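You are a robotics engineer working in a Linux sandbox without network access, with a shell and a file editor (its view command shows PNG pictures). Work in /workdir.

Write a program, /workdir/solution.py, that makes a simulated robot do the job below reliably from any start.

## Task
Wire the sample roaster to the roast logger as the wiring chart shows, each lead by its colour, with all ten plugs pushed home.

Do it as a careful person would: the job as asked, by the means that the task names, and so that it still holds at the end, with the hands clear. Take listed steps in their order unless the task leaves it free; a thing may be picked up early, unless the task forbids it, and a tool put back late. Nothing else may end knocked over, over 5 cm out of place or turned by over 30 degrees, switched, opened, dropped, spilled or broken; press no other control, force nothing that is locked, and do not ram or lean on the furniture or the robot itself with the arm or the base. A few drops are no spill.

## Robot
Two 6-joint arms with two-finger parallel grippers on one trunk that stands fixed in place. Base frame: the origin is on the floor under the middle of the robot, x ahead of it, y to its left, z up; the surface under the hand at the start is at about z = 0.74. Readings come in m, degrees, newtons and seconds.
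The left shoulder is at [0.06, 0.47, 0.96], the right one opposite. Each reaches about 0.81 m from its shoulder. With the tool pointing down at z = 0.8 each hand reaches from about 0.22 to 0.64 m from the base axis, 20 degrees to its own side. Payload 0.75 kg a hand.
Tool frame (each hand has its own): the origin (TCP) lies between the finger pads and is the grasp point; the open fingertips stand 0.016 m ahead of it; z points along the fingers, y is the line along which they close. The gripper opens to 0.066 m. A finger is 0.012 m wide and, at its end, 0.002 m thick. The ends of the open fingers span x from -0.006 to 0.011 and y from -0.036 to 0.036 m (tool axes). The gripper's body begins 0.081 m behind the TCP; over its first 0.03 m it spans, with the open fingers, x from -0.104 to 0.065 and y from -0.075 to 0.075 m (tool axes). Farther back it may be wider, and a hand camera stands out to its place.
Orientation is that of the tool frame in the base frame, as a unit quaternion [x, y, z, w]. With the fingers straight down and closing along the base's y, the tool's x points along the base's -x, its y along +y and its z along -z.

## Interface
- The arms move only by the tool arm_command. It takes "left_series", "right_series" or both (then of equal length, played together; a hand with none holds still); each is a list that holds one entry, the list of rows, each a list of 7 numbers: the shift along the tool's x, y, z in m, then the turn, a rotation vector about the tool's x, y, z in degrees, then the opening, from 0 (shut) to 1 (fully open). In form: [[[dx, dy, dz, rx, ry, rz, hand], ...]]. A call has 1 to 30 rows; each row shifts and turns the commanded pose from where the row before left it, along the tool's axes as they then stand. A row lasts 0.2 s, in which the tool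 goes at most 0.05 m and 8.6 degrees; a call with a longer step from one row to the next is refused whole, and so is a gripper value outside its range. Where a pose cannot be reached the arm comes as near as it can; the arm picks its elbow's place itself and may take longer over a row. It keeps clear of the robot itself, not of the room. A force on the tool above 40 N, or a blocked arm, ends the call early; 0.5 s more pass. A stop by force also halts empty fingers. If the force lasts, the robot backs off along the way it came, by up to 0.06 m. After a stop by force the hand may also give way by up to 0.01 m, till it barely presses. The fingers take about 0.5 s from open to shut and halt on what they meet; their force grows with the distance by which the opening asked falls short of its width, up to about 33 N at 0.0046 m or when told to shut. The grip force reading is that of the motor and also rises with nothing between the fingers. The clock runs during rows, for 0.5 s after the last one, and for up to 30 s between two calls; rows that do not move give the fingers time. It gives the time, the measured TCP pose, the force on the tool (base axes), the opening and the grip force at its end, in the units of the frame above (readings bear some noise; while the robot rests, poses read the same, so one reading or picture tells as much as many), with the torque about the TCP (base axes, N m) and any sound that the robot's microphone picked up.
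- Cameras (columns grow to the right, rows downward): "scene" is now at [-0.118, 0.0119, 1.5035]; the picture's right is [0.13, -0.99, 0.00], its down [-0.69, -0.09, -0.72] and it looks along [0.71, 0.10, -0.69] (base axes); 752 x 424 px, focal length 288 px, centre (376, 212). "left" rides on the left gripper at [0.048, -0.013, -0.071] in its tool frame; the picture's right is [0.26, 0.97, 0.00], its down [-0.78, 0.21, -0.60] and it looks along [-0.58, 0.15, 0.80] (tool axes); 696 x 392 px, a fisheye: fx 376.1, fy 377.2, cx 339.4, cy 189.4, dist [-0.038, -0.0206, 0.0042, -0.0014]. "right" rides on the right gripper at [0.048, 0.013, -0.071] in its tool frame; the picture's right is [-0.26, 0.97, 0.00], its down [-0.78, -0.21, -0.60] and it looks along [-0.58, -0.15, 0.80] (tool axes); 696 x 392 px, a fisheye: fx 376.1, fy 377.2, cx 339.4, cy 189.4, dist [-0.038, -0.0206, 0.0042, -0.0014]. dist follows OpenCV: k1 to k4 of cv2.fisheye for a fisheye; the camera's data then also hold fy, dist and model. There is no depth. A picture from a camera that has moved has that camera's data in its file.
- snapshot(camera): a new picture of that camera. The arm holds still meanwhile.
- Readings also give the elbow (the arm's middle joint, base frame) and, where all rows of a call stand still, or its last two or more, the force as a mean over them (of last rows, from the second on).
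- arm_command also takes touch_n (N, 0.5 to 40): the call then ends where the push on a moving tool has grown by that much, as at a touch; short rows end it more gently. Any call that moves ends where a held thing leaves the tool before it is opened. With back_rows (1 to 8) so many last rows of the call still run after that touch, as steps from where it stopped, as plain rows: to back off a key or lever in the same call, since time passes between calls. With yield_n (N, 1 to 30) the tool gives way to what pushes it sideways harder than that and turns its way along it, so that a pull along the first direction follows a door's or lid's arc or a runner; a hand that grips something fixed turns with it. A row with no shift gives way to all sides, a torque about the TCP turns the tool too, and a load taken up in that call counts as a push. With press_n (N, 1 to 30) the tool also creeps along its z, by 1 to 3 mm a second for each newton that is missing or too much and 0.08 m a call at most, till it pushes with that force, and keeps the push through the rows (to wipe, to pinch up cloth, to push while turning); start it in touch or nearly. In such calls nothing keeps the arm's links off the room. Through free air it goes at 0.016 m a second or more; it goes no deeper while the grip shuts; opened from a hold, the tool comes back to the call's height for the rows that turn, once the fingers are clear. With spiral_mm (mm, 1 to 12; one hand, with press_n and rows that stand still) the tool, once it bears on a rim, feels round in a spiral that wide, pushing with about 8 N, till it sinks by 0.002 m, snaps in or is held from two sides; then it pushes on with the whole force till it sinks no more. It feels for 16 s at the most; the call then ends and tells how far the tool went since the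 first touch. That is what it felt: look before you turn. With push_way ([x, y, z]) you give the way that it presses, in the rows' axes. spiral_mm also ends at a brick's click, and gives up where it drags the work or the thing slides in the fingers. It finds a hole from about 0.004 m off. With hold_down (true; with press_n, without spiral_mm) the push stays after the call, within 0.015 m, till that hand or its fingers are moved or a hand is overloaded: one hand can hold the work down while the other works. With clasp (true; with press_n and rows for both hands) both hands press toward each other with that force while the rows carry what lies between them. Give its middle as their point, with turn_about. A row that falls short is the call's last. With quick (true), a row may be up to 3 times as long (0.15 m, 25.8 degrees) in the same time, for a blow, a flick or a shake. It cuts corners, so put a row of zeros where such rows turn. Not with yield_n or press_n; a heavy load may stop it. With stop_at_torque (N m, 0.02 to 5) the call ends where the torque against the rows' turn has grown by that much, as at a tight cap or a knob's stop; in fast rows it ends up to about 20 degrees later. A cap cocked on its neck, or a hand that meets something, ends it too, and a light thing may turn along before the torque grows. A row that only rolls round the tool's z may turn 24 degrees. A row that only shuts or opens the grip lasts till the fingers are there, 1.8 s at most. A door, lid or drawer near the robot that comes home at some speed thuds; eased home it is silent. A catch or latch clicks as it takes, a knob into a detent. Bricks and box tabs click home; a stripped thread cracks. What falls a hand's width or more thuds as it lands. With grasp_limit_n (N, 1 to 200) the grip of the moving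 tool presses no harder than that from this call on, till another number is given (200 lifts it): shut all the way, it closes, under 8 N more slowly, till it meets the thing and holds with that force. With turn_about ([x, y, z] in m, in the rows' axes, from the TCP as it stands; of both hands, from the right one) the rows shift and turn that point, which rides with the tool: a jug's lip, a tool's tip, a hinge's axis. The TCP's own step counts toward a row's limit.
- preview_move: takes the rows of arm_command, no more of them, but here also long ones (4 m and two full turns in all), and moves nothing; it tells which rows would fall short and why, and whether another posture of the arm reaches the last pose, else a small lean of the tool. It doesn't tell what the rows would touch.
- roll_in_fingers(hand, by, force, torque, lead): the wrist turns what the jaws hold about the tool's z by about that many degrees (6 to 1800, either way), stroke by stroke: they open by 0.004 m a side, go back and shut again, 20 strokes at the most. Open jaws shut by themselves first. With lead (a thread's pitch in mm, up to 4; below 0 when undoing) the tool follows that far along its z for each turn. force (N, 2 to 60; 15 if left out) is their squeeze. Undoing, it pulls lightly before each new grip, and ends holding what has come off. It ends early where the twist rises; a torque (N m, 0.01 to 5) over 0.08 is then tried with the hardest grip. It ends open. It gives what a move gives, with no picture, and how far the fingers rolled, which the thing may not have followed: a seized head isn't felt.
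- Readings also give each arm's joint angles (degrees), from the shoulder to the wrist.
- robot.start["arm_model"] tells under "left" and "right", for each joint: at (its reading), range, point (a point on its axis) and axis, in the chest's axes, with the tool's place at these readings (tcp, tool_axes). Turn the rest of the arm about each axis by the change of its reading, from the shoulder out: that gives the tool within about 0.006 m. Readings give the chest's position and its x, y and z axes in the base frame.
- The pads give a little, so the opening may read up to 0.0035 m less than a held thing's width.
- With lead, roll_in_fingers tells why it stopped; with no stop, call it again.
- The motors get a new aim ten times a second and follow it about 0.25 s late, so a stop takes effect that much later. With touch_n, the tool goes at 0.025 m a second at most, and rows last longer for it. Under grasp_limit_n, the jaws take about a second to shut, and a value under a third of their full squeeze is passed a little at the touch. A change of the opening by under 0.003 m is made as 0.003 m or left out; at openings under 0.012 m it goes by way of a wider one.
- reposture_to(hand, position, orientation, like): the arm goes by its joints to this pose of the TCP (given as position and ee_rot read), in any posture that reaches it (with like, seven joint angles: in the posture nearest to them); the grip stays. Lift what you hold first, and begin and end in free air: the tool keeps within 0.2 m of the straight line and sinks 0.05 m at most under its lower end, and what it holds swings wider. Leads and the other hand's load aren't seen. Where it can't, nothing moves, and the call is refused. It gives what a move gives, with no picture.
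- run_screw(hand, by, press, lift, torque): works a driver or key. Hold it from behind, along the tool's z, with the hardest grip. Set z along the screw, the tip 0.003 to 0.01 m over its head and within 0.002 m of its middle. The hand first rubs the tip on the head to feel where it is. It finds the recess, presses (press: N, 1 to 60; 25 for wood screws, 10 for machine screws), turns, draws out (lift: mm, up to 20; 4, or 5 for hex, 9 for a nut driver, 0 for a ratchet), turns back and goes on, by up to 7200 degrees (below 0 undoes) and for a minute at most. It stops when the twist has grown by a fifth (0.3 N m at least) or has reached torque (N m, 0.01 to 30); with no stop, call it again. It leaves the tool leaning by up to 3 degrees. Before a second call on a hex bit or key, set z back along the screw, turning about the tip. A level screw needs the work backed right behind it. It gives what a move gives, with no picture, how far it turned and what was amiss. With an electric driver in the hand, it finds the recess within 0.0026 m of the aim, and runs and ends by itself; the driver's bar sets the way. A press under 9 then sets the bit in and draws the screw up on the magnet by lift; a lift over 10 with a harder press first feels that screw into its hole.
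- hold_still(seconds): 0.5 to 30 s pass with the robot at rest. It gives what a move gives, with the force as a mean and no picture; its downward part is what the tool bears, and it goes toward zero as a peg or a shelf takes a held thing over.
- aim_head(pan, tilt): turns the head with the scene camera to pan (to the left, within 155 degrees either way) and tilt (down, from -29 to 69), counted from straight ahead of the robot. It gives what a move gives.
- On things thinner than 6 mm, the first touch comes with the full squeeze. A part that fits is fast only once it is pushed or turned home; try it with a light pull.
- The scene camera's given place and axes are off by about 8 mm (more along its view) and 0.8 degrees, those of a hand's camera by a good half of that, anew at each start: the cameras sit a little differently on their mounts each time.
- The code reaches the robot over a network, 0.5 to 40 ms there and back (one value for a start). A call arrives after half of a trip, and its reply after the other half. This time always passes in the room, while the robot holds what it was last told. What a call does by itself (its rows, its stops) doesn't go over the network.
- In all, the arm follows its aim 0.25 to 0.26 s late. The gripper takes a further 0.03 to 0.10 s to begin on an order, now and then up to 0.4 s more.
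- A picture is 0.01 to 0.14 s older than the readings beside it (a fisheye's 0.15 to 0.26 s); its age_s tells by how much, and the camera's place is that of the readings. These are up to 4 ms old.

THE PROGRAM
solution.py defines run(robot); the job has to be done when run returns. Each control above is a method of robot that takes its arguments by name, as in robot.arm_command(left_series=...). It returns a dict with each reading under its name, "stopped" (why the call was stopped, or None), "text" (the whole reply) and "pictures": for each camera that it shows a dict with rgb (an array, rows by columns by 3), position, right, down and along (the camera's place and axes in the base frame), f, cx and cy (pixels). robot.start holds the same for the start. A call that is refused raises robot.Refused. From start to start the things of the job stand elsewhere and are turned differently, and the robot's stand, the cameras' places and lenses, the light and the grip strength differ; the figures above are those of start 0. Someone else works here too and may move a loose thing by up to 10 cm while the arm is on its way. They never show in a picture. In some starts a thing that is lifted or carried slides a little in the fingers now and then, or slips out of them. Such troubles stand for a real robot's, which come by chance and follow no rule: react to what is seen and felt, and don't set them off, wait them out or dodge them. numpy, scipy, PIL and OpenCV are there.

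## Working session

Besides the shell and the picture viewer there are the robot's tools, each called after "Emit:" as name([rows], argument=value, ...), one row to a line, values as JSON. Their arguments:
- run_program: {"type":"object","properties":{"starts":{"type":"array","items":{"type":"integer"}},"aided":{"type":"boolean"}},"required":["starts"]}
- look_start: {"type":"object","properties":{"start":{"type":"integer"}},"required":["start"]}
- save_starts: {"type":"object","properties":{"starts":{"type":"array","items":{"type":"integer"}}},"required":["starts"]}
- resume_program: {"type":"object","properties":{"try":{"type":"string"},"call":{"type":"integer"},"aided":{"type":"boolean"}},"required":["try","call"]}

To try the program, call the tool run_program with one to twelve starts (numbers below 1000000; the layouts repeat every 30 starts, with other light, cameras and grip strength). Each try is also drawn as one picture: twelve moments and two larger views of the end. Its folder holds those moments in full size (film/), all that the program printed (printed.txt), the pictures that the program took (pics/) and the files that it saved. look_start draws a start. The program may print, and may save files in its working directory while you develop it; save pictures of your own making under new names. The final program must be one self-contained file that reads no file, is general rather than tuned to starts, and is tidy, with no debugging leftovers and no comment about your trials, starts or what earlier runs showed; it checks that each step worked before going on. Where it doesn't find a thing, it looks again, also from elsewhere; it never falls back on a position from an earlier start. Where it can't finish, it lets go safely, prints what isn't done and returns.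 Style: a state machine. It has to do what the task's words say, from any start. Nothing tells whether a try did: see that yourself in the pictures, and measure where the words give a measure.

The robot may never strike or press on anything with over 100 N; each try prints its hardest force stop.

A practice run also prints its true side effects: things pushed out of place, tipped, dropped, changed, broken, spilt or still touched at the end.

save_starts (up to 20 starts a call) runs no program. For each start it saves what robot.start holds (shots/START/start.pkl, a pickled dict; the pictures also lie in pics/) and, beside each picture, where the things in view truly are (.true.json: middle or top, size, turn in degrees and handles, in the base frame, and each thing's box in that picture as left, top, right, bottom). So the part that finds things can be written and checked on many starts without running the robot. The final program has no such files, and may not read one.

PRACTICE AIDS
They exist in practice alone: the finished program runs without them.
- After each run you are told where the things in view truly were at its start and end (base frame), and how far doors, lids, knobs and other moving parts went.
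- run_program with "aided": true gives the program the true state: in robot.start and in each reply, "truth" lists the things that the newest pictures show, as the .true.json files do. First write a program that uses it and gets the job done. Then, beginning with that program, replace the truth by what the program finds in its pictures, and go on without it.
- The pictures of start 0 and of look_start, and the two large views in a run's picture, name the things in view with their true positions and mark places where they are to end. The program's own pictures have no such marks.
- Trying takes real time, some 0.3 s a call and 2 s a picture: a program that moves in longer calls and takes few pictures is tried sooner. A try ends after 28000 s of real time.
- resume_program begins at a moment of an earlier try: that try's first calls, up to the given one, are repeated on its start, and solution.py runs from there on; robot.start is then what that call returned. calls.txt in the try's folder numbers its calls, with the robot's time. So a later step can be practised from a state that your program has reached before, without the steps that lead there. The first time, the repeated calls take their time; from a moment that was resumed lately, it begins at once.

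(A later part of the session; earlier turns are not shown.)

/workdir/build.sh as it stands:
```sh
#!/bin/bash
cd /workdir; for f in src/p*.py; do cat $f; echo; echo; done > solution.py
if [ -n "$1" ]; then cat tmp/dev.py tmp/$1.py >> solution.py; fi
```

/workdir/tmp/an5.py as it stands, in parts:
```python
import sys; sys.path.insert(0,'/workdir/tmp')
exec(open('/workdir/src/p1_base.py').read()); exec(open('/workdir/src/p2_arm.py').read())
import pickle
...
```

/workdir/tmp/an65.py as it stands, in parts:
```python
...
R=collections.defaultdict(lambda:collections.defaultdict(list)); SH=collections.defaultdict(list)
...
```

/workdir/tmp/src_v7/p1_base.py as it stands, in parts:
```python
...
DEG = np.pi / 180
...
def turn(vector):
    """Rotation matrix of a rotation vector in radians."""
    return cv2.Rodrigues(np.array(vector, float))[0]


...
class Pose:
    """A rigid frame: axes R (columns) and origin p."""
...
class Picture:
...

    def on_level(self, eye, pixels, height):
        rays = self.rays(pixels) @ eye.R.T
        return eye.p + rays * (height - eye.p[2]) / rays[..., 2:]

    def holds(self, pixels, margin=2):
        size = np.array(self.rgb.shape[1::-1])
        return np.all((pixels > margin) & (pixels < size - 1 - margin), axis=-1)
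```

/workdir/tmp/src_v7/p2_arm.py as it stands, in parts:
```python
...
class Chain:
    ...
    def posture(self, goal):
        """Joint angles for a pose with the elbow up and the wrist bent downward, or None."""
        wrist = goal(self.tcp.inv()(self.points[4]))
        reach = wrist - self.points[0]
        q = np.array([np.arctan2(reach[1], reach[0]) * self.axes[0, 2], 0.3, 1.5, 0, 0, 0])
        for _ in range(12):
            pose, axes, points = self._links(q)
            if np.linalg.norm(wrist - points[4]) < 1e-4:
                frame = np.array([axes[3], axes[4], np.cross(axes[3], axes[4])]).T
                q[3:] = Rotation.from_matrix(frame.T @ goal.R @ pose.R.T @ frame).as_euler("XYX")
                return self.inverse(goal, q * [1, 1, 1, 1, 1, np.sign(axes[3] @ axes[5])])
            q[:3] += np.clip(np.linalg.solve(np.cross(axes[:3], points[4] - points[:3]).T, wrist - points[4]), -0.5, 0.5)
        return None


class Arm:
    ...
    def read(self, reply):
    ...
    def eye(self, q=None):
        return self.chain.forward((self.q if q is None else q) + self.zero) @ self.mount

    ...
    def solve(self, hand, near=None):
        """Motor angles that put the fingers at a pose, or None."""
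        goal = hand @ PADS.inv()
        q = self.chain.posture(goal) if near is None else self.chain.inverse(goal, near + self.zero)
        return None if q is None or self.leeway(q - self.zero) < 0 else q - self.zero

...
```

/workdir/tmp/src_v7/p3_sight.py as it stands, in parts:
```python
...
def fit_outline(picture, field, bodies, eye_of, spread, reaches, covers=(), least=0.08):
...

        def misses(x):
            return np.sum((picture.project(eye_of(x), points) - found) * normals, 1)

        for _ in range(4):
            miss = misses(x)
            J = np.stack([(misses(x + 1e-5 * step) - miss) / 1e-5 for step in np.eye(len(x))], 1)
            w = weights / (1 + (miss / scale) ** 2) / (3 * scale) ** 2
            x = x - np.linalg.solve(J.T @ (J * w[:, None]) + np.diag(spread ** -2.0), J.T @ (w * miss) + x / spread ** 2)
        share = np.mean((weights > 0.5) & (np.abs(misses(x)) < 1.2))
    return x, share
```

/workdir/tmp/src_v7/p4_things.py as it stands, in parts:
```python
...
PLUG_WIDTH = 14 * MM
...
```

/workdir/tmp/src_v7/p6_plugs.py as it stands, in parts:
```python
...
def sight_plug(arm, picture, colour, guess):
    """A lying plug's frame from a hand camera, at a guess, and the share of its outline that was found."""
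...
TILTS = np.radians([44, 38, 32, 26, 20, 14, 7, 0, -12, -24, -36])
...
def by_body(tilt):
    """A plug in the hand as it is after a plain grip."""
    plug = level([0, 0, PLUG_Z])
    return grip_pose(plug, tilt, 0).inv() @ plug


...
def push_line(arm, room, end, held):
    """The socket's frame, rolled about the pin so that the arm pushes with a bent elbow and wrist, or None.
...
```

```bash
cd /workdir && cat src/p5_calib.py src/p6_plugs.py src/p7_chart.py
```

```text
# ---------------------------------------------------------------- an arm's own errors

class Calibration:
    """Fits an arm's joint zeros, its camera's mount and the devices' frames to its sightings of the sockets.

    The frames take up what is left of the arm's errors, so each arm has its own.
    """

    SPREAD = np.r_[np.array([0.5, 0.5, 0.5, 3, 3, 3]) * DEG, [0.5 * DEG] * 3, [5 * MM] * 3,
                   [30 * MM, 30 * MM, 0.3 * MM, 2 * DEG] * len(DEVICES)]

    def __init__(self, arm, rough_frames):
        self.arm, self.rough_frames, self.frames = arm, dict(rough_frames), dict(rough_frames)
        self.x, self.covariance, self.views = np.zeros(len(self.SPREAD)), None, []

    def _unpack(self, x):
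        x, mount = x * self.SPREAD, self.arm.stated_mount
        frames = {name: level(rough.p + off[:3], rough.yaw + off[3])
                  for (name, rough), off in zip(self.rough_frames.items(), x[12:].reshape(-1, 4))}
        return x[:6], Pose(turn(x[6:9]) @ mount.R, mount.p + x[9:12]), frames

    def _eye(self, x, name, q):
        zero, mount, frames = self._unpack(x)
        return frames[name].inv() @ self.arm.chain.forward(q + zero) @ mount

    def _misses(self, x):
        return np.concatenate([picture.project(self._eye(x, name, q), SOCKET_PLACES[list(seen)]) - list(seen.values())
                               for name, q, picture, seen in self.views]).ravel()

    def _refit(self):
        def residuals(x):
            misses = self._misses(x) / 0.8
            return np.r_[misses / (1 + (misses / 2) ** 2) ** 0.35, x]

        rough = least_squares(lambda x: np.r_[self._misses(x) / 2, x], self.x, method="lm")
        fine = least_squares(residuals, rough.x, method="lm")
        self.x, self.covariance = fine.x, np.linalg.inv(fine.jac.T @ fine.jac)
        self.arm.zero, self.arm.mount, frames = self._unpack(self.x)
        self.frames.update({name: frames[name] for name, *_ in self.views})

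    def _doubt(self, name, q):
        """How far a device's sockets may show from where they are expected in a posture."""
        places = np.array([self._eye(self.x + step, name, q).inv().p for step in [0, *1e-3 * np.eye(len(self.x))]])
        J = (places[1:] - places[0]).T / 1e-3
        return np.sqrt(np.trace(J @ self.covariance @ J.T))

    def _viewpoints(self, name, room, axes, distance, angles, gap):
        for *degrees, angle in itertools.product(*axes, angles):
            hand = viewpoint(self.arm, self.frames[name].p, hand_axes(*np.radians(degrees)), distance, angle * DEG)
            q = self.arm.solve(hand) if room.clearance(hand, self.arm.opening) > gap else None
            if self.arm.leeway(q) > 5 * DEG and abs(q[3]) < 90 * DEG:
                yield hand, q

    def _look_from(self, hand, name, room, first):
        try:
            travel(self.arm, hand, room)
        except Trouble:
            return False
        picture = self.arm.look()
        seen = sight_sockets(picture, self.frames[name].inv() @ self.arm.eye(), name, None if first else 0.02)
        if len(seen) < (5 if first else 3):
            return False
        self.views.append((name, self.arm.q, picture, seen))
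        self._refit()
        return True

    def measure(self, name, room, distances):
        """Look at all of a device's sockets from afar, then from these distances on the sides that tell the most."""
        self.arm.opening, distances, tried = FULL_OPENING, list(distances), []
        afar = self._viewpoints(name, room, ([0], (33, 22), [0]), 0.39, (18, 14, 22, 10, 26, 42, 6, 30), 0.06)
        if not any(self._look_from(hand, name, room, first=True) for hand, _ in afar):
            raise Trouble(f"the {self.arm.side} hand did not find the sockets of the {name}")
        sides = (-35, -15, 0, 15, 35), (15, 30, 42), (-20, 0, 20)
        for _ in range(len(distances) + 4):
            choice = [(self._doubt(name, q), hand, q) for distance in distances[:1]
                      for hand, q in self._viewpoints(name, room, sides, distance, [21], 0.025)
                      if all(np.abs(q - other).max() > 10 * DEG for other in tried)]
            if not choice:
                break
            _, hand, q = max(choice, key=lambda view: view[0] if view[0] < 9 * MM else -view[0])
            tried.append(q)
            if self._look_from(hand, name, room, first=False):
                distances.pop(0)


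def correct_scene_eye(picture, rough_frames, frames):
    """The scene camera's pose that puts the devices where the hands have found them."""
    feet = np.array([[0, y, TABLE_Z - SOCKET_Z] for y in (-0.05, 0.05)])
    pixels = picture.project(picture.pose, np.concatenate([rough_frames[name](feet) for name in frames]))
    points = np.concatenate([frame(feet) for frame in frames.values()])

    def eye_of(x):
        return Pose(turn(x[:3] * 1.5 * DEG) @ picture.pose.R, picture.pose.p + x[3:] * 8 * MM)

    return eye_of(least_squares(lambda x: np.r_[(picture.project(eye_of(x), points) - pixels).ravel() / 2, x],
                                np.zeros(6)).x)
# ---------------------------------------------------------------- finding plugs

# How a plug may lie, as its roll, its lift and the spread of its pose (mm, degrees): flat, held up on an edge by
# the twist of its cord, or across other leads.
LIES = [(0, 0, (6, 6, 1.2, 5, 4, 12)), *[(roll, 1.5, (6, 6, 1.2, 15, 4, 12)) for roll in (30, -30)],
        *[(roll, 6, (6, 6, 5, 20, 15, 15)) for roll in (20, -20)]]


def survey_bench(picture, eye, room, colour):
    """The loose plugs of a colour that the scene camera shows: (score, frame), the likeliest first."""
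    middle = room.middle
    points = grid(np.arange(0.19, middle[0] + 0.08, 2 * MM), middle[1] + np.arange(-0.56, 0.56, 2 * MM),
                  PLUG_Z + 3 * MM)
    free = open_bench(picture, eye, points, room)
    inner = (np.abs(points[..., 1] - middle[1]) < 0.3) & (points[..., 0] > 0.25)
    light = Light(picture, eye, points[free & inner][::9])
    plain = np.abs(np.log((sample(picture.rgb, picture.project(eye, points)) + 1) / light.grey)).max(-1) < 0.3
    free &= cv2.blur(plain.astype(np.float32), (35, 35)) > 0.2
    free &= ~behind_seated(eye, points, room, colour)
    return spot_plugs(picture, eye, light.tint(picture.rgb, colour), points, free)


def behind_seated(eye, points, room, colour):
    """Which points on the bench a seated plug of this colour hides."""
    hidden = np.zeros(points.shape[:2], bool)
    for end in room.ends:
        if end.seated and end.colour == colour:
            for x in (-10 * MM, -30 * MM):
                ray = unit(room.socket(end)([x, 0, 0]) - eye.p)
                hidden |= np.linalg.norm(np.cross(points - eye.p, ray), axis=-1) < 22 * MM
    return hidden


def sight_plug(arm, picture, colour, guess):
    """A lying plug's frame from a hand camera, at a guess, and the share of its outline that was found."""
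    eye, covers, best = arm.eye(), finger_covers(arm, picture), (None, 0.6)
    fields = plug_fields(picture, arm.light, colour)
    for (roll, lift, spread), doubt in zip(LIES, (0, 0.08, 0.08, 0.12, 0.12)):
        start = level(guess.p + (eye.p - guess.p) * (PLUG_Z + lift * MM - guess.p[2]) / (eye.p - guess.p)[2], guess.yaw)
        for shown in fields:
            plug, share = fit_plug(picture, eye, shown, start, spread, covers, (10, 6, 3, 2, 2), roll * DEG)
            if (share - doubt > best[1] and np.linalg.norm(plug.p - start.p) < 10 * MM
                    and colour_of(picture, eye, arm.light, plug, covers) == colour):
                best = (right_way_round(picture, eye, arm.light, colour, plug, covers), share - doubt)
        if best[1] > 0.85:
            break
    return best


def seek_plug(arm, picture, colour, place, room):
    """The frame of a plug that lies anywhere round a place, from a hand camera; or None."""
    eye, steps = arm.eye(), np.arange(-0.14, 0.14, 1.5 * MM)
    points = grid(place[0] + steps, place[1] + steps, PLUG_Z + 3 * MM)
    free = open_bench(picture, eye, points, room, finger_covers(arm, picture))
    free &= ~behind_seated(eye, points, room, colour)
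    if free.sum() < 500:
        return None
    arm.light = Light(picture, eye, points[free & (np.linalg.norm(points - place, axis=-1) < 0.07)]
                          if free[70:117, 70:117].sum() > 500 else points[free])
    spots = [spot for shown in plug_fields(picture, arm.light, colour)
             for score, spot in spot_plugs(picture, eye, shown, points, free)[:3] if score > 0.2]
    return max((sight_plug(arm, picture, colour, spot) for spot in spots), key=lambda fit: fit[1], default=[None])[0]


def squared(held):
    """A plug's frame in the hand with its sides flat on the pads."""
    side = np.sign(held.R[1, 1])
    return Pose(hand_axes(0, np.arctan2(held.R[2, 0], -held.R[0, 0])).T * [1, side, side], held.p * [1, 0, 1])


def sight_held(arm, picture, colour):
    """The held plug's frame in the hand's, near where it was or where it may have slid to; or None."""
    fields, covers, best = plug_fields(picture, arm.light, colour), finger_covers(arm, picture)[:1], (0.6, None)
    for pitch, along, down, shown in itertools.product((0, -18, 18), (0, -6, 6), (0, 4), fields):
        guess = squared(arm.held) @ Pose(turn([0, pitch * DEG, 0]), [along * MM, 0, -down * MM])
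        held, share = fit_plug(picture, arm.eye_in_hand, shown, guess, (3, 0.7, 3, 2, 8, 1.5), covers,
                               (14, 8, 4, 2, 2))
        if share > best[0]:
            best = (share, held)
        if share > 0.85:
            break
    return best[1]


def sight_front(arm, picture, device, frame, plugs):
    """A device's frame, set right by the sockets that show past the fingers and past plugs; or None."""
    eye, body = frame.inv() @ arm.eye(), np.concatenate([PLUG[0] * 1.05, rod((28 * MM, 2.5 * MM))])
    covers = finger_covers(arm, picture) + [hull(picture.project(arm.eye(), plug(body))) for plug in plugs]
    discs = [rod((0, DISC_RADIUS)) + place for place in SOCKET_PLACES]
    x, share = fit_outline(picture, disc_field(picture, device), discs, lambda x: eye.shifted(-x),
                           np.full(3, 2 * MM), (12, 6, 3, 2), covers)
    return frame @ Pose(p=x) if share > 0.4 else None


def sight_seated(arm, picture, socket, end):
    """The frame of an end's plug in its socket, or None."""
    guess, best = socket @ Pose(turn([end.roll, 0, 0]), [-PLUG_NOSE, 0, 0]), (0.55, None)
    for out, shown in itertools.product((0, 5, 10), plug_fields(picture, arm.light, end.colour)):
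        plug, share = fit_plug(picture, arm.eye(), shown, guess @ Pose(p=[-out * MM, 0, 0]), (4, 1.2, 0.6, 8, 2, 2),
                               finger_covers(arm, picture), (8, 4, 2, 2))
        if share > best[0]:
            best = (share, plug)
    return best[1]


# ---------------------------------------------------------------- ways to hold a plug

PICK_OPENING = 25 * MM
REGRIP_OPENING = 22 * MM
TILTS = np.radians([44, 38, 32, 26, 20, 14, 7, 0, -12, -24, -36])
BEST_TILT = 32
ENTERED = 3.5 * MM
ALONG_FINGERS = Pose(turn([0, -np.pi / 2, 0]))


def grip_pose(plug, tilt, lean):
    """The hand on a lying plug with its fingertips down at the bench."""
    axes = hand_axes(plug.yaw, tilt, lean)
    tips = np.array([[x, y, 16 * MM] for x in (-5.2 * MM, 5.2 * MM) for y in (-10 * MM, 10 * MM)]) @ axes.T
    across = turn(UP * plug.yaw) @ turn([lean, 0, 0])
    hand = Pose(axes, plug.p + across @ [3 * MM, 0, -4 * MM] - axes[:, 2] * 16 * MM)
    floor = plug.p[2] - PLUG_WIDTH / 2
    return hand.shifted(across[:, 2] * max(0, floor - hand.p[2] - tips[:, 2].min()) / across[2, 2])


def by_body(tilt):
    """A plug in the hand as it is after a plain grip."""
    plug = level([0, 0, PLUG_Z])
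    return grip_pose(plug, tilt, 0).inv() @ plug


def backed(hand, distance):
    return hand.shifted(-hand.R[:, 2] * distance)


def pin_tip(held, colour):
    return held @ Pose(p=[PLUG_NOSE + PIN_LENGTH[colour], 0, 0])


def push_line(arm, room, end, held):
    """The socket's frame, rolled about the pin so that the arm pushes with a bent elbow and wrist, or None.

    Returns first a measure of how awkward that posture still is.
    """
    best = (np.inf, None)
    for roll in range(-48, 49, 8):
        line = room.socket(end) @ Pose(turn([roll * DEG, 0, 0]))
        hands = [line @ Pose(p=[x, 0, 0]) @ held.inv() for x in (-PLUG_NOSE, -0.07)]
        if room.clearance(hands[0], 0) < MM or hands[0](HAND_BODY)[:, 2].min() < TABLE_Z + 17 * MM:
            continue
        postures = [arm.solve(hand) for hand in hands]
        if min(map(arm.leeway, postures)) > 0.5 * DEG:
            (_, shoulder, elbow, *_), wrist = postures[0] / DEG, min(q[4] for q in postures) / DEG
            cost = abs(roll - end.roll / DEG) if end.seated else 0.3 * abs(roll)
            cost += 0.4 * max(0, 32 - wrist) + 0.06 * max(0, 70 - elbow) ** 2 + max(0, shoulder - 60)
            if cost < best[0]:
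                best = (cost, line)
    return best


def push_costs(arm, room, end):
    """How awkward the push at a socket would be, for each tilt of the fingers on the plug."""
    return {tilt: max(push_line(arm, room, end, by_body(tilt) @ Pose(turn([0, pitch * DEG, 0])))[0] for pitch in (-2, 2))
            if tilt >= 0 else np.inf for tilt in TILTS}


def best_push(arm, room, end):
    """How awkward the best push at a socket is, and the tilt of the fingers for it."""
    return min((cost + abs(tilt / DEG - BEST_TILT), tilt) for tilt, cost in push_costs(arm, room, end).items())


@dataclass
class Grip:
    """A way to take a lying plug: on its body or back on its cord, from behind or from the pin's side."""
    tilt: float
    lean: float
    opening: float
    swing: float = 0.0
    back: float = 0.0
    aside: float = 0.0

    def pose(self, plug):
        flat = level(plug.p, plug.yaw)
        return grip_pose(level(flat([-self.back, self.aside, 0]), plug.yaw + self.swing), self.tilt, self.lean)

    def cost(self, plug):
        """How far it is from the best grip, which has the pads flat on the plug's sides."""
        if self.back:
            return abs(self.tilt / DEG - 20) + abs(self.lean) / DEG * (0.3 if self.back < 30 * MM else 3)
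        askew = abs(wrap(4 * (self.lean - plug.roll * np.cos(self.swing))) / 4) / DEG
        return abs(self.tilt / DEG - BEST_TILT) + 0.3 * abs(self.lean) / DEG + 0.7 * askew + 3 * max(0, askew - 18)


def choose_grip(arm, plug, room, costs=None, missed=()):
    """An arm's best grip on a lying plug, fit for a push if that push's costs are given; or None.

    Where grips have been missed, it takes hold somewhere else along the plug and its cord.
    """
    kinds = [(0, 6 * MM, PICK_OPENING), (15, 1.5 * MM, 20 * MM)]
    if costs is None:
        costs = dict.fromkeys(TILTS, 0)
        kinds.append((60, 1.5 * MM, 20 * MM, np.pi))
        kinds += [(100 + back + 5 * abs(aside), MM, opening * MM, swing, back * MM, aside * MM)
                  for swing in (0, np.pi) for back, opening in ((27, 12), (45, 16)) for aside in (0, -2, 2)]
    grips = [(extra + cost, gap, Grip(tilt, lean * DEG, *kind)) for extra, gap, *kind in kinds
             for lean in range(-30, 31, 6) for tilt, cost in costs.items() if cost < min(costs.values()) + 35]
    grips = [(cost + sum(200 * (grip.back == miss.back) for miss in missed), gap, grip) for cost, gap, grip in grips]
    for _, gap, grip in sorted(grips, key=lambda item: item[0] + item[2].cost(plug)):
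        hand = grip.pose(plug)
        if all(room.clearance(pose, grip.opening) > gap for pose in (hand, backed(hand, 0.04))):
            q = arm.solve(hand)
            if arm.leeway(q) > 3 * DEG and arm.plan([backed(hand, 0.04)], q):
                return grip
    return None


def clutter(picture, eye, spot):
    """How much the scene camera shows lying where a plug and the fingers round it would come."""
    points = spot(grid(np.arange(-40, 41, 2) * MM, np.arange(-30, 31, 2) * MM, -5 * MM))
    seen = np.log(sample(picture.rgb, picture.project(eye, points)) + 10)
    return np.abs(seen - np.median(seen, (0, 1))).max(-1)[8:-8, 4:-4].mean()


def choose_spot(carrier, room, end, picture, eye):
    """A free place on the bench for the held plug, at best one from which its arm can take it to its socket."""
    device, here, side = room.frames[end.device].p, (carrier.hand() @ carrier.held).p, room.side(end)
    anchors = [room.socket(other).p for other in room.ends if other.seated and other.colour == end.colour]
    spots = [level([x, device[1] + side * y, PLUG_Z], side * yaw * DEG) for yaw in (25, 50, -20)
             for x in np.arange(0.28, device[0] - 0.08, 0.02) for y in np.arange(-0.2, 0.25, 0.03)]
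    spots = [spot for spot in spots if all(np.linalg.norm(spot.p - anchor) < 0.46 for anchor in anchors)
             and not any(room.under_lead(other, spot.p) for other in room.ends if other is not end)]
    spare, costs = None, push_costs(end.arm, room, end)
    for spot in sorted(spots, key=lambda spot: clutter(picture, eye, spot) + 0.08 * np.linalg.norm(spot.p - here)):
        hand = spot @ carrier.held.inv()
        if room.clearance(hand, PICK_OPENING) > 10 * MM and all(
                carrier.leeway(carrier.solve(pose)) > 3 * DEG for pose in (hand, hand.shifted(UP * 0.04))):
            grips = (choose_grip(end.arm, level(spot.p, spot.yaw + swing * DEG), room, costs) for swing in (-12, 12))
            if all(grip and abs(grip.lean) < 10 * DEG for grip in grips):
                return spot
            spare = spare or spot
    return spare


# ---------------------------------------------------------------- hand work

def close_on(arm, hand, plug, beyond=MM):
    """Go in along the fingers to a pose, or as far beyond it as the bench lets them, and shut them on a plug."""
    arm.go(backed(hand, 0.025), backed(hand, 0.017), step=0.004)
    off = arm.creep(hand @ ALONG_FINGERS, ALONG_FINGERS, beyond, 2 * MM, touch=-5 * MM, lag=1.5 * MM)
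    if off.p[0] < -8 * MM:
        raise Trouble("something is in the way of the fingers")
    arm.set_opening(0, rest=5)
    if not holds_plug(arm):
        raise Trouble("the fingers shut on nothing")
    arm.held = arm.hand().inv() @ plug


def holds_plug(arm):
    return arm.opening == 0 and arm.width > 0.8 * MM


def holds_squarely(arm):
    return arm.opening == 0 and abs(arm.width - PLUG_WIDTH + MM) < 1.6 * MM


def let_go(arm):
    """Open the fingers where they are and draw them away."""
    arm.relax()
    arm.set_opening(max(arm.opening, arm.width + 9 * MM) if arm.opening == 0 else arm.opening)
    arm.held, hand = None, arm.hand()
    arm.go_first(backed(hand, 0.04), hand.shifted(UP * 0.04), backed(hand, 0.02), step=0.006)


def lay_down(arm, spot):
    """Lower the held plug on to the bench from above a spot."""
    down = Pose(turn([0, np.pi / 2, 0]))
    arm.go(*(spot.shifted(UP * height) @ arm.held.inv() for height in (0.028, 0.018)), step=0.006)
    arm.creep(spot @ down, arm.held @ down, MM, 2 * MM, touch=-6 * MM, lag=1.5 * MM)


def press(arm, line, tip, pin, vigour=0.5, latched=False):
    """Push harder step by step till the plug has snapped home, a latched one firmly; returns how deep the pin went.

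    The push points from the middle of the grip at the pin, so that the plug does not tip in the fingers.
    Vigour scales the last steps. A pin that stays on the socket's rim, or a plug that slides in the grip, ends it early.
    """
    off, gain, arm.snapped = line.inv() @ arm.hand() @ tip, 0.0, arm.snapped or latched
    across, way = off.p[1:], unit(line(off.p) - arm.hand()([0, 0, arm.held.p[2] / 2 + 4 * MM]))
    for step in range(24):
        snapped = arm.snapped
        size = np.interp(np.linalg.norm(arm.force), (26, 34), (1, vigour))
        shift = line.R @ [0.4 * MM + gain, *(0.5 * (across - off.p[1:]))]
        stopped = arm.nudge(line(off.p), size * shift, force=2.5 * size * way)
        before, off = off, line.inv() @ arm.hand() @ tip
        gain = 0 if arm.snapped else np.clip(off.p[0] - before.p[0], 0, 2 * MM)
        on_rim = step >= 2 and off.p[0] < min(0.5 * MM * (step + 1), ENTERED)
        done = snapped and (not latched or np.linalg.norm(arm.force) > 28)
        if stopped or done or on_rim or off.p[0] > pin + 7 * MM:
            break
    if stopped and arm.snapped and not latched:
        return press(arm, line, tip, pin, latched=True)
    return off.p[0]
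# ---------------------------------------------------------------- reading the chart

CHART = Pose(turn([0, 25 * DEG, 0]), np.array([158, -26, 137]) * MM)  # in the logger's frame
CHART_ROWS = np.array([[0, 0, z * MM] for z in (65, 32.5, 0, -32.5, -65)])
LABEL_PLACES = SOCKET_PLACES + [0, 0, 22.5 * MM]


def read_patches(arm, room, frame, places, half, axes, distance, angle):
    """Flat pictures of five patches of print: the hand looks at the middle one, then at any that was hidden."""
    patch = grid(0, np.linspace(half[0], -half[0], 100), np.linspace(half[1], -half[1], 40)).swapaxes(0, 1) * MM
    patches = {}
    for aim in (2, 0, 4, 1, 3):
        if aim not in patches:
            picture = look_at(arm, room, frame(places[aim]), axes, distance, angle)
            covers = finger_covers(arm, picture)
            for k, place in enumerate(places):
                pixels = picture.project(arm.eye(), frame(patch + place))
                rim = pixels[::13, ::11].reshape(-1, 2)
                if picture.holds(rim).all() and all(depth_inside(cover, rim).max() < -3 for cover in covers):
                    patches.setdefault(k, sample(picture.rgb, pixels))
    if len(patches) < len(places):
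        raise Trouble("some of the print is hidden")
    return [patches[k] for k in range(len(places))]


def word_shape(patch):
    """A printed word, light or dark, brought to one size, as a unit vector."""
    grey = cv2.GaussianBlur(patch.mean(-1), (0, 0), 0.8)
    ink = np.abs(grey - np.median(np.concatenate([grey[0], grey[-1]])))
    inked = np.argwhere(ink >= 0.5 * np.percentile(ink, 97))
    places = inked.mean(0) + inked.std(0) * grid(np.linspace(-2, 2, 20), np.linspace(-2, 2, 40), 0)[..., :2]
    shape = cv2.GaussianBlur(sample(ink, places[..., ::-1]), (0, 0), 0.8)
    return unit((shape - shape.mean()).ravel())


def pair_off(likeness, least):
    """The column that goes with each row, if every pair is alike enough."""
    rows, columns = linear_sum_assignment(-likeness)
    if likeness[rows, columns].min() < least:
        raise Trouble("the chart is not clear")
    return [int(column) for column in columns]


def read_labels(arm, room, name, heading):
    """The shapes of the words over a device's sockets."""
    axes = hand_axes(-arm.sign * heading / 2, 35 * DEG)
    return np.array([word_shape(patch) for patch in
                     read_patches(arm, room, room.frames[name], LABEL_PLACES, (24, 11.5), axes, 0.24, 18 * DEG)])


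def read_wiring(arm, room, labels, heading):
    """The ends of the leads: each row's colour, and the sockets whose labels look like the row's two words."""
    left, right = (read_patches(arm, room, room.frames["logger"] @ CHART, CHART_ROWS + [0, y * MM, 0], (half, 14),
                                hand_axes(heading, 30 * DEG), 0.28, 42 * DEG) for y, half in ((113, 41), (-88, 45)))
    sockets = {name: pair_off(np.array([word_shape(word) for word in words]) @ labels[name].T, 0.6)
               for name, words in (("roaster", left), ("logger", [patch[:, 40:] for patch in right]))}
    bars = np.array([patch[12:28, 4:22].mean((0, 1)) / np.median(patch[:, 40:], (0, 1)) for patch in right])
    shades = np.array([SHADES[colour] for colour in COLOURS]) / SHADES["white"]
    colours = pair_off(1 - np.abs(chroma(bars)[:, None] - chroma(shades)), 0.55)
    return [End(COLOURS[colour], name, sockets[name][row]) for row, colour in enumerate(colours) for name in DEVICES]
```

```bash
cd /workdir && cat src/p8_job.py
```

```text
# ---------------------------------------------------------------- the job

MOST_TRIES = 12
# Where to aim the pin, in mm from the socket's middle as it is seen: there first, then in rings round it.
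AIMS = [(0, 0), (0, -0.8), (0, 0.6)] + [(radius * np.sin(angle), -radius * np.cos(angle))
                                       for radius, count in ((1.4, 6), (2.6, 10))
                                       for angle in np.arange(count) * 2 * np.pi / count]


class Job:
    """The state machine: each state is a method that checks its own outcome and returns the next state."""

    def __init__(self, robot):
        self.robot = robot
        self.arms = {"roaster": Arm(robot, "left"), "logger": Arm(robot, "right")}
        self.arm, self.room = self.arms["roaster"], Room({})
        self.scene = self.scene_eye = self.end = self.plug = self.grip = self.line = None
        self.clearing = self.relaying = self.disturbed = False
        self.calibrations, self.aims, self.empty = {}, [], []
        self.place, self.missed = np.zeros(3), []

    def run(self):
        state, mishaps = self.find_devices, 0
        while state:
            try:
                state = state()
            except (Trouble, self.robot.Refused, ValueError, cv2.error) as trouble:
                print(f"{state.__name__}: {trouble}")
                mishaps += 1
                if state == self.finish:
                    break
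                state = self.recover if mishaps < (100 if self.room.ends else 3) else self.finish
        left = [str(end) for end in self.room.ends if not end.home] if self.room.ends else ["all ten plugs"]
        print(f"Not done: {', '.join(left)}." if left else "All ten plugs are home.")

    def park(self, but=None):
        for arm in self.arms.values():
            rest = Pose(hand_axes(0, 0), [0.27, arm.sign * 0.47, 1.03])
            if arm is not but and arm.hand().gap(rest)[0] > 0.05:
                self.arm = arm
                travel(arm, rest, self.room, rest=1)

    def use(self, arm):
        self.park(but=arm)
        self.arm, self.room.frames = arm, self.calibrations[arm].frames

    def other(self, arm):
        return next(other for other in self.arms.values() if other is not arm)

    def view_scene(self):
        self.scene = Picture(self.robot.snapshot(camera="scene")["pictures"]["scene"])

    def count_try(self):
        self.end.tries += 1
        if self.end.tries > MOST_TRIES:
            raise Trouble(f"{self.end} is given up")

    def check_hold(self, picture):
        """Make sure that the plug is still in the fingers, and see how it lies in them now."""
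        arm = self.arm
        if not holds_plug(arm):
            raise Trouble(f"{self.end} slipped out")
        if holds_squarely(arm):
            arm.held = sight_held(arm, picture, self.end.colour) or squared(arm.held)

    def loose_plug(self, end):
        """Where the scene camera shows an end's plug, or None. Of two, it is the one on its device's side."""
        room, side = self.room, self.room.side(end)
        plugs = [plug for score, plug in survey_bench(self.scene, self.scene_eye, room, end.colour) if score > 0.35
                 and not any(other is end and np.linalg.norm(plug.p - place) < 15 * MM for other, place in self.empty)]
        if not any(other.seated and other.colour == end.colour for other in room.ends):
            plugs = sorted((plug for plug in plugs[:2] if side * (plug.p[1] - room.middle[1]) > -0.08),
                           key=lambda plug: -side * plug.p[1])
        return plugs[0] if plugs else None

    def choose_arm(self):
        """The socket's own arm, if it can take the plug straight there; else an arm that can move the plug."""
        end, own = self.end, self.end.arm
        direct = [] if self.clearing or self.missed else [(own, push_costs(own, self.room, end))]
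        for arm, costs in direct + [(self.arms[end.device], None), (self.other(self.arms[end.device]), None)]:
            self.grip, self.relaying = choose_grip(arm, self.plug, self.room, costs, self.missed), costs is None
            if self.grip:
                arm.opening = self.grip.opening
                return arm
        return own if own.sign * self.plug.p[1] > 0 else self.other(own)

    # The states

    def find_devices(self):
        self.park()
        for pan, tilt in ((3, 50), (3, 42), (18, 50), (-12, 50)):
            self.robot.aim_head(pan=pan, tilt=tilt)
            self.view_scene()
            self.room.frames = find_devices(self.scene) or {}
            if self.room.frames:
                return self.calibrate
        raise Trouble("the roaster and the logger were not found")

    def calibrate(self):
        rough, frames = self.room.frames, {}
        self.calibrations = {arm: Calibration(arm, rough) for arm in self.arms.values()}
        for name, arm in self.arms.items():
            self.use(arm)
            self.calibrations[arm].measure(name, self.room, (0.25, 0.25, 0.25, 0.16, 0.25, 0.16))
            frames[name] = self.room.frames[name]
        for calibration in self.calibrations.values():
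            calibration.frames.update(frames)
        self.scene_eye = correct_scene_eye(self.scene, rough, frames)
        return self.read_chart

    def read_chart(self):
        for heading in (20, 35, 5, 28):
            try:
                labels = {}
                for name, arm in self.arms.items():
                    self.use(arm)
                    labels[name] = read_labels(arm, self.room, name, heading * DEG)
                self.room.ends = read_wiring(self.arms["logger"], self.room, labels, heading * DEG)
                return self.share_out
            except Trouble as trouble:
                print(f"read_chart: {trouble}")
        raise Trouble("the wiring chart could not be read")

    def share_out(self):
        """Give each socket to the arm on its side, unless the other one pushes better there and can see it."""
        for end in self.room.ends:
            end.arm = self.arms[end.device]
        for name, own in self.arms.items():
            other = self.other(own)
            far = [end for end in self.room.ends if end.device == name
                   and best_push(other, self.room, end)[0] + 4 < best_push(own, self.room, end)[0]]
            if far:
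                self.use(other)
                self.calibrations[other].measure(name, self.room, (0.25, 0.18))
                for end in far:
                    end.arm = other
        return self.survey

    def survey(self):
        """Choose the next plug, first any that is to be checked.

        Each device is filled from its inner socket outward, so that no lead gets wound round a seated one.
        A plug that would come to lie under the next lead is moved away first.
        """
        room, middle = self.room, self.room.middle[1]
        ends = [end for end in room.ends if not end.home and end.tries < MOST_TRIES]
        if not ends:
            return self.inspect
        self.end = end = min(ends, key=lambda end: (not end.seated, end.tries // 5, DEVICES.index(end.device),
                                                    abs(room.socket(end).p[1] - middle)))
        if end.seated:
            return self.check
        self.count_try()
        self.park()
        self.view_scene()
        self.plug, self.clearing = self.loose_plug(end), False
        for other in ends:
            plug = other.device == end.device and other.tries == 0 and self.loose_plug(other)
            if plug and room.under_lead(end, plug.p):
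                self.end, self.plug, self.clearing, other.tries = other, plug, True, 1
                break
        if self.plug and np.linalg.norm(self.plug.p - self.place) > 8 * MM:
            self.place, self.missed = self.plug.p, []
        return self.locate if self.plug else self.search

    def search(self):
        """Go over the bench with the hand cameras for a plug that the scene camera does not show."""
        middle = self.room.middle
        for arm in sorted(self.arms.values(), key=lambda arm: arm.sign != self.room.side(self.end)):
            self.use(arm)
            arm.opening = FULL_OPENING
            for y, x in itertools.product((0.06, 0.24, 0.42), (middle[0] - 0.08, middle[0] - 0.24)):
                spot = np.array([x, middle[1] + arm.sign * y, PLUG_Z])
                try:
                    picture = look_at(arm, self.room, spot, hand_axes(0, 20 * DEG), 0.25)
                except Trouble:
                    continue
                self.plug = seek_plug(arm, picture, self.end.colour, spot, self.room)
                if self.plug:
                    return self.locate
        self.end.tries += 3
        raise Trouble(f"{self.end} was not found")

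    def locate(self):
        """Look at the plug with the hand that is to take it, and once more if it lies at the edge of that view."""
        arm, guess = self.choose_arm(), self.plug
        self.use(arm)
        aslant = hand_axes(guess.yaw / 3, 5 * DEG)
        for axes in (self.grip.pose(guess).R if self.grip else hand_axes(0, 20 * DEG), aslant):
            self.plug = seek_plug(arm, look_at(arm, self.room, guess.p, axes), self.end.colour, guess.p, self.room)
            if self.plug:
                taker = self.choose_arm()
                if self.grip is None:
                    raise Trouble(f"{self.end} is out of reach")
                if taker is arm and np.linalg.norm(self.plug.p - guess.p) < 30 * MM:
                    return self.grasp
                self.count_try()
                return self.locate
        self.empty.append((self.end, guess.p))
        raise Trouble(f"{self.end} is not where it seemed to be")

    def grasp(self):
        arm, self.disturbed = self.arm, True
        travel(arm, backed(self.grip.pose(self.plug), 0.032), self.room)
        plug, _ = sight_plug(arm, arm.look(), self.end.colour, self.plug)
        if plug is None:
            raise Trouble(f"{self.end} has moved")
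        if self.grip.cost(plug) > self.grip.cost(self.plug) + 20 or np.cos(plug.yaw - self.plug.yaw) < 0:
            self.plug = plug
            self.count_try()
            return self.grasp if self.choose_arm() is arm and self.grip else self.locate
        self.missed.append(self.grip)
        close_on(arm, self.grip.pose(plug), level(plug.p, plug.yaw), 6 * MM if self.grip.back else MM)
        width = arm.width
        arm.go_first(arm.hand().shifted(UP * 0.05), backed(arm.hand(), 0.035), step=0.012)
        picture = arm.look()
        if arm.width < width - PLUG_WIDTH / 2 or (self.grip.back and sight_plug(arm, picture, self.end.colour, plug)[0]):
            arm.held = None
            raise Trouble(f"{self.end} stayed on the bench")
        self.check_hold(picture)
        self.missed, self.empty = [], []
        return self.carry if holds_squarely(arm) and not self.relaying else self.set_down

    def set_down(self):
        """Lay the plug where it can be taken better."""
        arm = self.arm
        spot = choose_spot(arm, self.room, self.end, self.scene, self.scene_eye)
        if spot is None:
            raise Trouble(f"there is no place for {self.end}")
        travel(arm, spot.shifted(UP * 0.04) @ arm.held.inv(), self.room, step=0.03)
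        lay_down(arm, spot)
        let_go(arm)
        return self.survey

    def carry(self):
        arm = self.arm
        _, self.line = push_line(arm, self.room, self.end, arm.held)
        if self.line is None:
            return self.set_down
        before = (self.line @ Pose(p=[-0.085, 0, 0])).shifted(UP * 0.025)
        travel(arm, before @ arm.held.inv(), self.room, step=0.03)
        self.check_hold(arm.look())
        self.aims = list(AIMS)
        return self.line_up

    def line_up(self):
        """Bring the pin close to the socket and see where the two truly are."""
        arm, end, tip = self.arm, self.end, pin_tip(self.arm.held, self.end.colour)
        arm.go(*(self.line @ Pose(p=[x, 0, 0]) @ tip.inv() for x in (-0.044, -0.036)), step=0.007)
        arm.creep(self.line, tip, -0.014, 2 * MM, touch=0)
        arm.send([np.zeros(6)])
        picture = arm.look()
        self.check_hold(picture)
        frames, plugs = self.room.frames, [arm.hand() @ arm.held, *self.room.seated_plugs()]
        frames[end.device] = sight_front(arm, picture, end.device, frames[end.device], plugs) or frames[end.device]
        self.line = Pose(self.line.R, self.room.socket(end).p)
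        return self.insert

    def insert(self):
        """Feel the pin into the socket and push it home; if it stays on the rim, draw back for another aim."""
        arm, end, tip = self.arm, self.end, pin_tip(self.arm.held, self.end.colour)
        line, arm.snapped = self.line.shifted(np.r_[0, self.aims.pop(0)] * MM), False
        depth = arm.creep(line, tip, 6 * MM, 1.5 * MM, touch=-3 * MM).p[0]
        if depth > -3 * MM and holds_plug(arm):
            depth = press(arm, line, tip, PIN_LENGTH[end.colour], vigour=min(0.5 + end.pushes, 2.5))
        return self.release if depth > ENTERED or arm.snapped or not holds_plug(arm) else self.draw_back

    def draw_back(self):
        arm = self.arm
        arm.relax()
        arm.go(arm.hand().shifted(-self.line.R[:, 0] * 0.05), step=0.007, rest=2)
        self.end.seated = False
        self.check_hold(arm.look())
        return self.line_up if self.aims else self.set_down

    def release(self):
        end = self.end
        end.seated, end.snapped, end.fresh, end.pushes = True, self.arm.snapped, None, end.pushes + 1
        end.roll = turn_vector(self.room.socket(end).R.T @ self.line.R)[0]
        let_go(self.arm)
        return self.check

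    def check(self):
        """See whether a plug sits home in its socket, sticks out of it or is gone."""
        end, arm, seen, empty = self.end, self.end.arm, None, False
        self.use(arm)
        arm.opening = REGRIP_OPENING
        for heading, tilt in ((0, 30), (20, 20), (-20, 30)):
            try:
                picture = look_at(arm, self.room, self.room.socket(end)([-PLUG_NOSE, 0, 0]),
                                  hand_axes(-arm.sign * heading * DEG, tilt * DEG, end.roll), 0.15)
            except Trouble:
                continue
            frame = self.room.frames[end.device]
            front = sight_front(arm, picture, end.device, frame, self.room.seated_plugs())
            socket = (front or frame) @ Pose(p=SOCKET_PLACES[end.socket])
            plug = sight_seated(arm, picture, socket, end)
            if plug is None:
                empty |= fit_disc(picture, socket.inv() @ arm.eye(), end.device, np.zeros(3))[1] > 0.9
                continue
            self.plug, seen = plug, socket.inv() @ plug
            if front:
                break
        if seen is None:
            end.seated = end.home = end.snapped and not empty
            return self.survey
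        end.judge(seen)
        return self.survey if end.home else self.push_again

    def push_again(self):
        """Take a plug that sticks out: push it on if it is still latched, else put it in anew."""
        arm, end, room = self.arm, self.end, self.room.without(self.end)
        self.count_try()
        held = by_body(best_push(arm, room, end)[1])
        _, self.line = push_line(arm, room, end, held)
        if self.line is None:
            raise Trouble(f"{end} cannot be pushed on")
        plug = Pose(self.line.R, self.plug.p)
        arm.opening, self.aims, self.disturbed = REGRIP_OPENING, list(AIMS), True
        travel(arm, backed(plug @ held.inv(), 0.032), self.room)
        close_on(arm, plug @ held.inv(), plug)
        if not end.snapped:
            return self.draw_back
        press(arm, self.line, pin_tip(arm.held, end.colour), PIN_LENGTH[end.colour], latched=True)
        return self.release

    def inspect(self):
        """Have every plug checked once more, since work on one lead may have tugged at another."""
        if not self.disturbed:
            return self.finish
        self.disturbed = False
        for end in self.room.ends:
            end.home &= end.tries >= MOST_TRIES
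        return self.survey

    def recover(self):
        """After a mishap: put down what is held, free the hand and start over with a look."""
        arm = self.arm
        if arm.held is not None and holds_plug(arm) and not self.end.seated:
            try:
                arm.relax()
                return self.set_down()
            except Trouble as trouble:
                print(f"recover: {trouble}")
        if arm.hand().p[2] < TABLE_Z + 0.09 or arm.opening == 0:
            let_go(arm)
        return self.survey if self.room.ends else self.find_devices

    def finish(self):
        if self.arm.opening == 0:
            let_go(self.arm)
        self.park()


def run(robot):
    Job(robot).run()
```

```bash
cd /workdir && python3 - <<'EOF'
def sub(f, a, b):
    s = open(f).read()
    assert s.count(a) == 1, (f, a, s.count(a))
    open(f, "w").write(s.replace(a, b))
sub("src/p1_base.py", '''    def on_level(self, eye, pixels, height):
        rays = self.rays(pixels) @ eye.R.T
        return eye.p + rays * (height - eye.p[2]) / rays[..., 2:]

''', '')
sub("src/p2_arm.py", '''            q[:3] += np.clip(np.linalg.solve(np.cross(axes[:3], points[4] - points[:3]).T, wrist - points[4]), -0.5, 0.5)
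''', '''            levers = np.cross(axes[:3], points[4] - points[:3])
            q[:3] += np.clip(np.linalg.solve(levers.T, wrist - points[4]), -0.5, 0.5)
''')
sub("src/p3_sight.py", '''            x = x - np.linalg.solve(J.T @ (J * w[:, None]) + np.diag(spread ** -2.0), J.T @ (w * miss) + x / spread ** 2)
''', '''            curvature = J.T @ (J * w[:, None]) + np.diag(spread ** -2.0)
            x = x - np.linalg.solve(curvature, J.T @ (w * miss) + x / spread ** 2)
''')
sub("src/p6_plugs.py", '''    return {tilt: max(push_line(arm, room, end, by_body(tilt) @ Pose(turn([0, pitch * DEG, 0])))[0] for pitch in (-2, 2))
            if tilt >= 0 else np.inf for tilt in TILTS}
''', '''    tipped = [Pose(turn([0, pitch * DEG, 0])) for pitch in (-2, 2)]
    return {tilt: max(push_line(arm, room, end, by_body(tilt) @ tip)[0] for tip in tipped) if tilt >= 0 else np.inf
            for tilt in TILTS}
''')
sub("src/p6_plugs.py", '''    Vigour scales the last steps. A pin that stays on the socket's rim, or a plug that slides in the grip, ends it early.
''', '''    Vigour scales the last steps. A pin that stays on the socket's rim, or a plug that slides in the grip, ends it.
''')
sub("src/p8_job.py", '''        if arm.width < width - PLUG_WIDTH / 2 or (self.grip.back and sight_plug(arm, picture, self.end.colour, plug)[0]):
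''', '''        still_lies = self.grip.back and sight_plug(arm, picture, self.end.colour, plug)[0]
        if still_lies or arm.width < width - PLUG_WIDTH / 2:
''')
EOF
grep -n "rays(" src/*.py; grep -n "\.rays" src/*.py tmp/dev.py tmp/full.py
```

```text
src/p1_base.py:119:    def rays(self, pixels):
```

```bash
cd /workdir && python3 - <<'EOF'
import re
f="src/p1_base.py"
s=open(f).read()
a=s.index("    def rays(self, pixels):"); b=s.index("    def holds(self, pixels")
open(f,"w").write(s[:a]+s[b:])
EOF
./build.sh; python3 - <<'EOF'
import ast,re
s=open('/workdir/solution.py').read()
t=ast.parse(s)
names=set()
for n in ast.walk(t):
    if isinstance(n,(ast.FunctionDef,ast.ClassDef)): names.add(n.name)
    if isinstance(n,ast.Name) and isinstance(n.ctx,ast.Store): names.add(n.id)
    if isinstance(n,ast.Attribute) and isinstance(n.ctx,ast.Store): names.add(n.attr)
    if isinstance(n,ast.arg): names.add(n.arg)
for n in sorted(names):
    if len(re.findall(r'\b'+n+r'\b',s))<2: print("once:",n)
print(max(map(len,s.splitlines())))
EOF
python3 -m pyflakes solution.py 2>&1 | head; cat tmp/dev.py | head -60; cat tmp/sum.sh
```

```text
once: __call__
once: __matmul__
once: __str__
120
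python3.13: No module named pyflakes
import pickle,time
LOG=[]; TRACE=[]
np.set_printoptions(suppress=True, linewidth=170, precision=1)
def desc(p): return 'None' if p is None else '%s %s'%(p.p*1000,Rotation.from_matrix(p.R).as_euler('xyz',degrees=True))
class Spy:
    def __init__(s, robot):
        s.r=robot; s.start=robot.start; s.Refused=robot.Refused; s.last=robot.start; s.n=0; s.truth=robot.start.get('truth'); s.job=None
    def __getattr__(s, name):
        f=getattr(s.r,name)
        def g(**k):
            r=f(**k); s.n+=1
            if r.get('truth'): s.truth=r['truth']
            if 'time' in r: s.last=r
            if name=='arm_command':
                x=[l for l in r['text'].split('\n') if l.startswith(('heard','stopped')) or 'short by' in l]
                if x: say('      TEXT',s.n,[l[:110] for l in x])
            if name=='snapshot':
                J=s.job; P=lambda p:None if p is None else (p.R,p.p)
                a={a.side:a for a in J.arms.values()}.get(k['camera']) if J else None
                LOG.append(dict(n=s.n,cam=k['camera'],pic=r['pictures'][k['camera']],truth=r.get('truth'),read={a:b for a,b in s.last.items() if a not in('pictures','truth')},
                    state=getattr(J,'state',''),end=J and J.end and (J.end.colour,J.end.device,J.end.socket),held=a and P(a.held),grey=a and a.light and (a.light.grey,a.light.ceiling),plug=J and P(J.plug),
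                    frames=J and {k:P(v) for k,v in J.room.frames.items()},ends=J and [(e.colour,e.device,e.socket,e.seated,e.roll) for e in J.room.ends]))
            return r
        return g
NOTES=[]
def say(*a):
    NOTES.append(' '.join(map(str,a)))
def dump(robot):
    pickle.dump(dict(log=LOG,start=robot.start),open('log.pkl','wb')); open('notes.txt','w').write('\n'.join(NOTES)+'\n')
def cal_key(robot):
    j=robot.start['pictures']['scene']; return '%.3f %.3f %.3f'%tuple(j['position'])+' %.1f'%j['f']
def spy_on(name,show,owner=None,when=lambda:True):
    f=getattr(owner,name) if owner else globals()[name]
    def g(*a,**k):
        n=len(SHARES); r=f(*a,**k); when() and say('    ',name,show(r,*a,**k),'#%d'%(len(LOG)-1),*['%.2f'%v for v in SHARES[n:n+6]]); return r
    setattr(owner,name,g) if owner else globals().__setitem__(name,g)
SHARES=[]; STATS=dict(pecks=0,snaps=0,relays=0,troubles=0,again=0)
def instrument(robot):
    global fit_outline
    fo=fit_outline
    def fit_outline(*a,**k):
        r=fo(*a,**k); SHARES.append(r[1]); return r
    nudge=Arm.nudge
    def nudge2(s,*a,**k):
        r=nudge(s,*a,**k); TRACE.append((s.hand(),s.force)); return r
    Arm.nudge=nudge2
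    def tr(goal,tip,last=8,force=False):
        out=' '.join('(%.1f %.1f %.1f%s)'%(*((goal.inv()@h@tip).p*1000),' %.0fN'%np.linalg.norm(f) if force else '') for h,f in TRACE[-last:]); n=len(TRACE); TRACE.clear(); return '%d: %s'%(n,out)
    spy_on('creep',lambda r,s,goal,tip,end,*a,**k:tr(goal,tip,10 if end>0.004 else 3),Arm)
    spy_on('press',lambda r,a,line,tip,*b,**k:tr(line,tip,20,True)+' q %s'%(a.q/DEG).round())
    spy_on('seek_plug',lambda r,*a,**k:desc(r))
    spy_on('sight_plug',lambda r,*a,**k:desc(r[0]),when=lambda:robot.job.state=='grasp')
    spy_on('sight_held',lambda r,*a,**k:desc(r))
    spy_on('sight_front',lambda r,*a,**k:r and r.p*1000)
    spy_on('sight_seated',lambda r,a,p,socket,end:r and desc(socket.inv()@r))
    spy_on('pair_off',lambda r,m,least:'%s %s %s'%(r,np.round(100*m[range(5),r]),np.round(100*(m[range(5),r]-np.where(np.eye(5)[r]>0,-1,m).max(1)))))
    spy_on('fit_disc',lambda r,*a,**k:'%.2f'%r[1],when=lambda:robot.job.state=='check')
    spy_on('choose_spot',lambda r,*a,**k:desc(r))
    spy_on('close_on',lambda r,a,*b:'%.4f %s'%(a.width,desc(a.held)))
    spy_on('measure',lambda r,C,name,*a:'%s %s %s rms %.2f %s %.1f %s'%(C.arm.side,name,[len(v[3]) for v in C.views],C._misses(C.x).std(),C.frames[name].p*1000,C.frames[name].yaw/DEG,C.arm.zero/DEG),Calibration)
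#!/bin/bash
# short account of runs
for r in "$@"; do f=/workdir/runs/$r/notes.txt; echo "== $r $(tail -1 /workdir/runs/$r/printed.txt)"
grep -n "TROUBLE\|grip.* True\|_held None\|front None\|seated None\|stopped\|short by\|push_again\|set_down\|search \|fit_disc" $f | cut -c1-${W:-130}
echo "  seat: $(grep "sight_seated \[" $f | sed -E 's/.*sight_seated \[ *([-0-9.]+).*/\1/' | tr '\n' ' ')"
echo "  maxN: $(grep " press " $f | python3 -c "
import sys,re
print(*[max(map(int,re.findall(r'(\d+)N',l)),default=0) for l in sys.stdin])")"
[ -n "$C" ] && grep "pair_off\|rms" $f | cut -c1-130
done; true
```

```bash
cd /workdir && cp -r src tmp/src_v8 && ./build.sh full && python3 -c "import ast;ast.parse(open('solution.py').read())" && wc -l solution.py
```

```text
1760 solution.py
```

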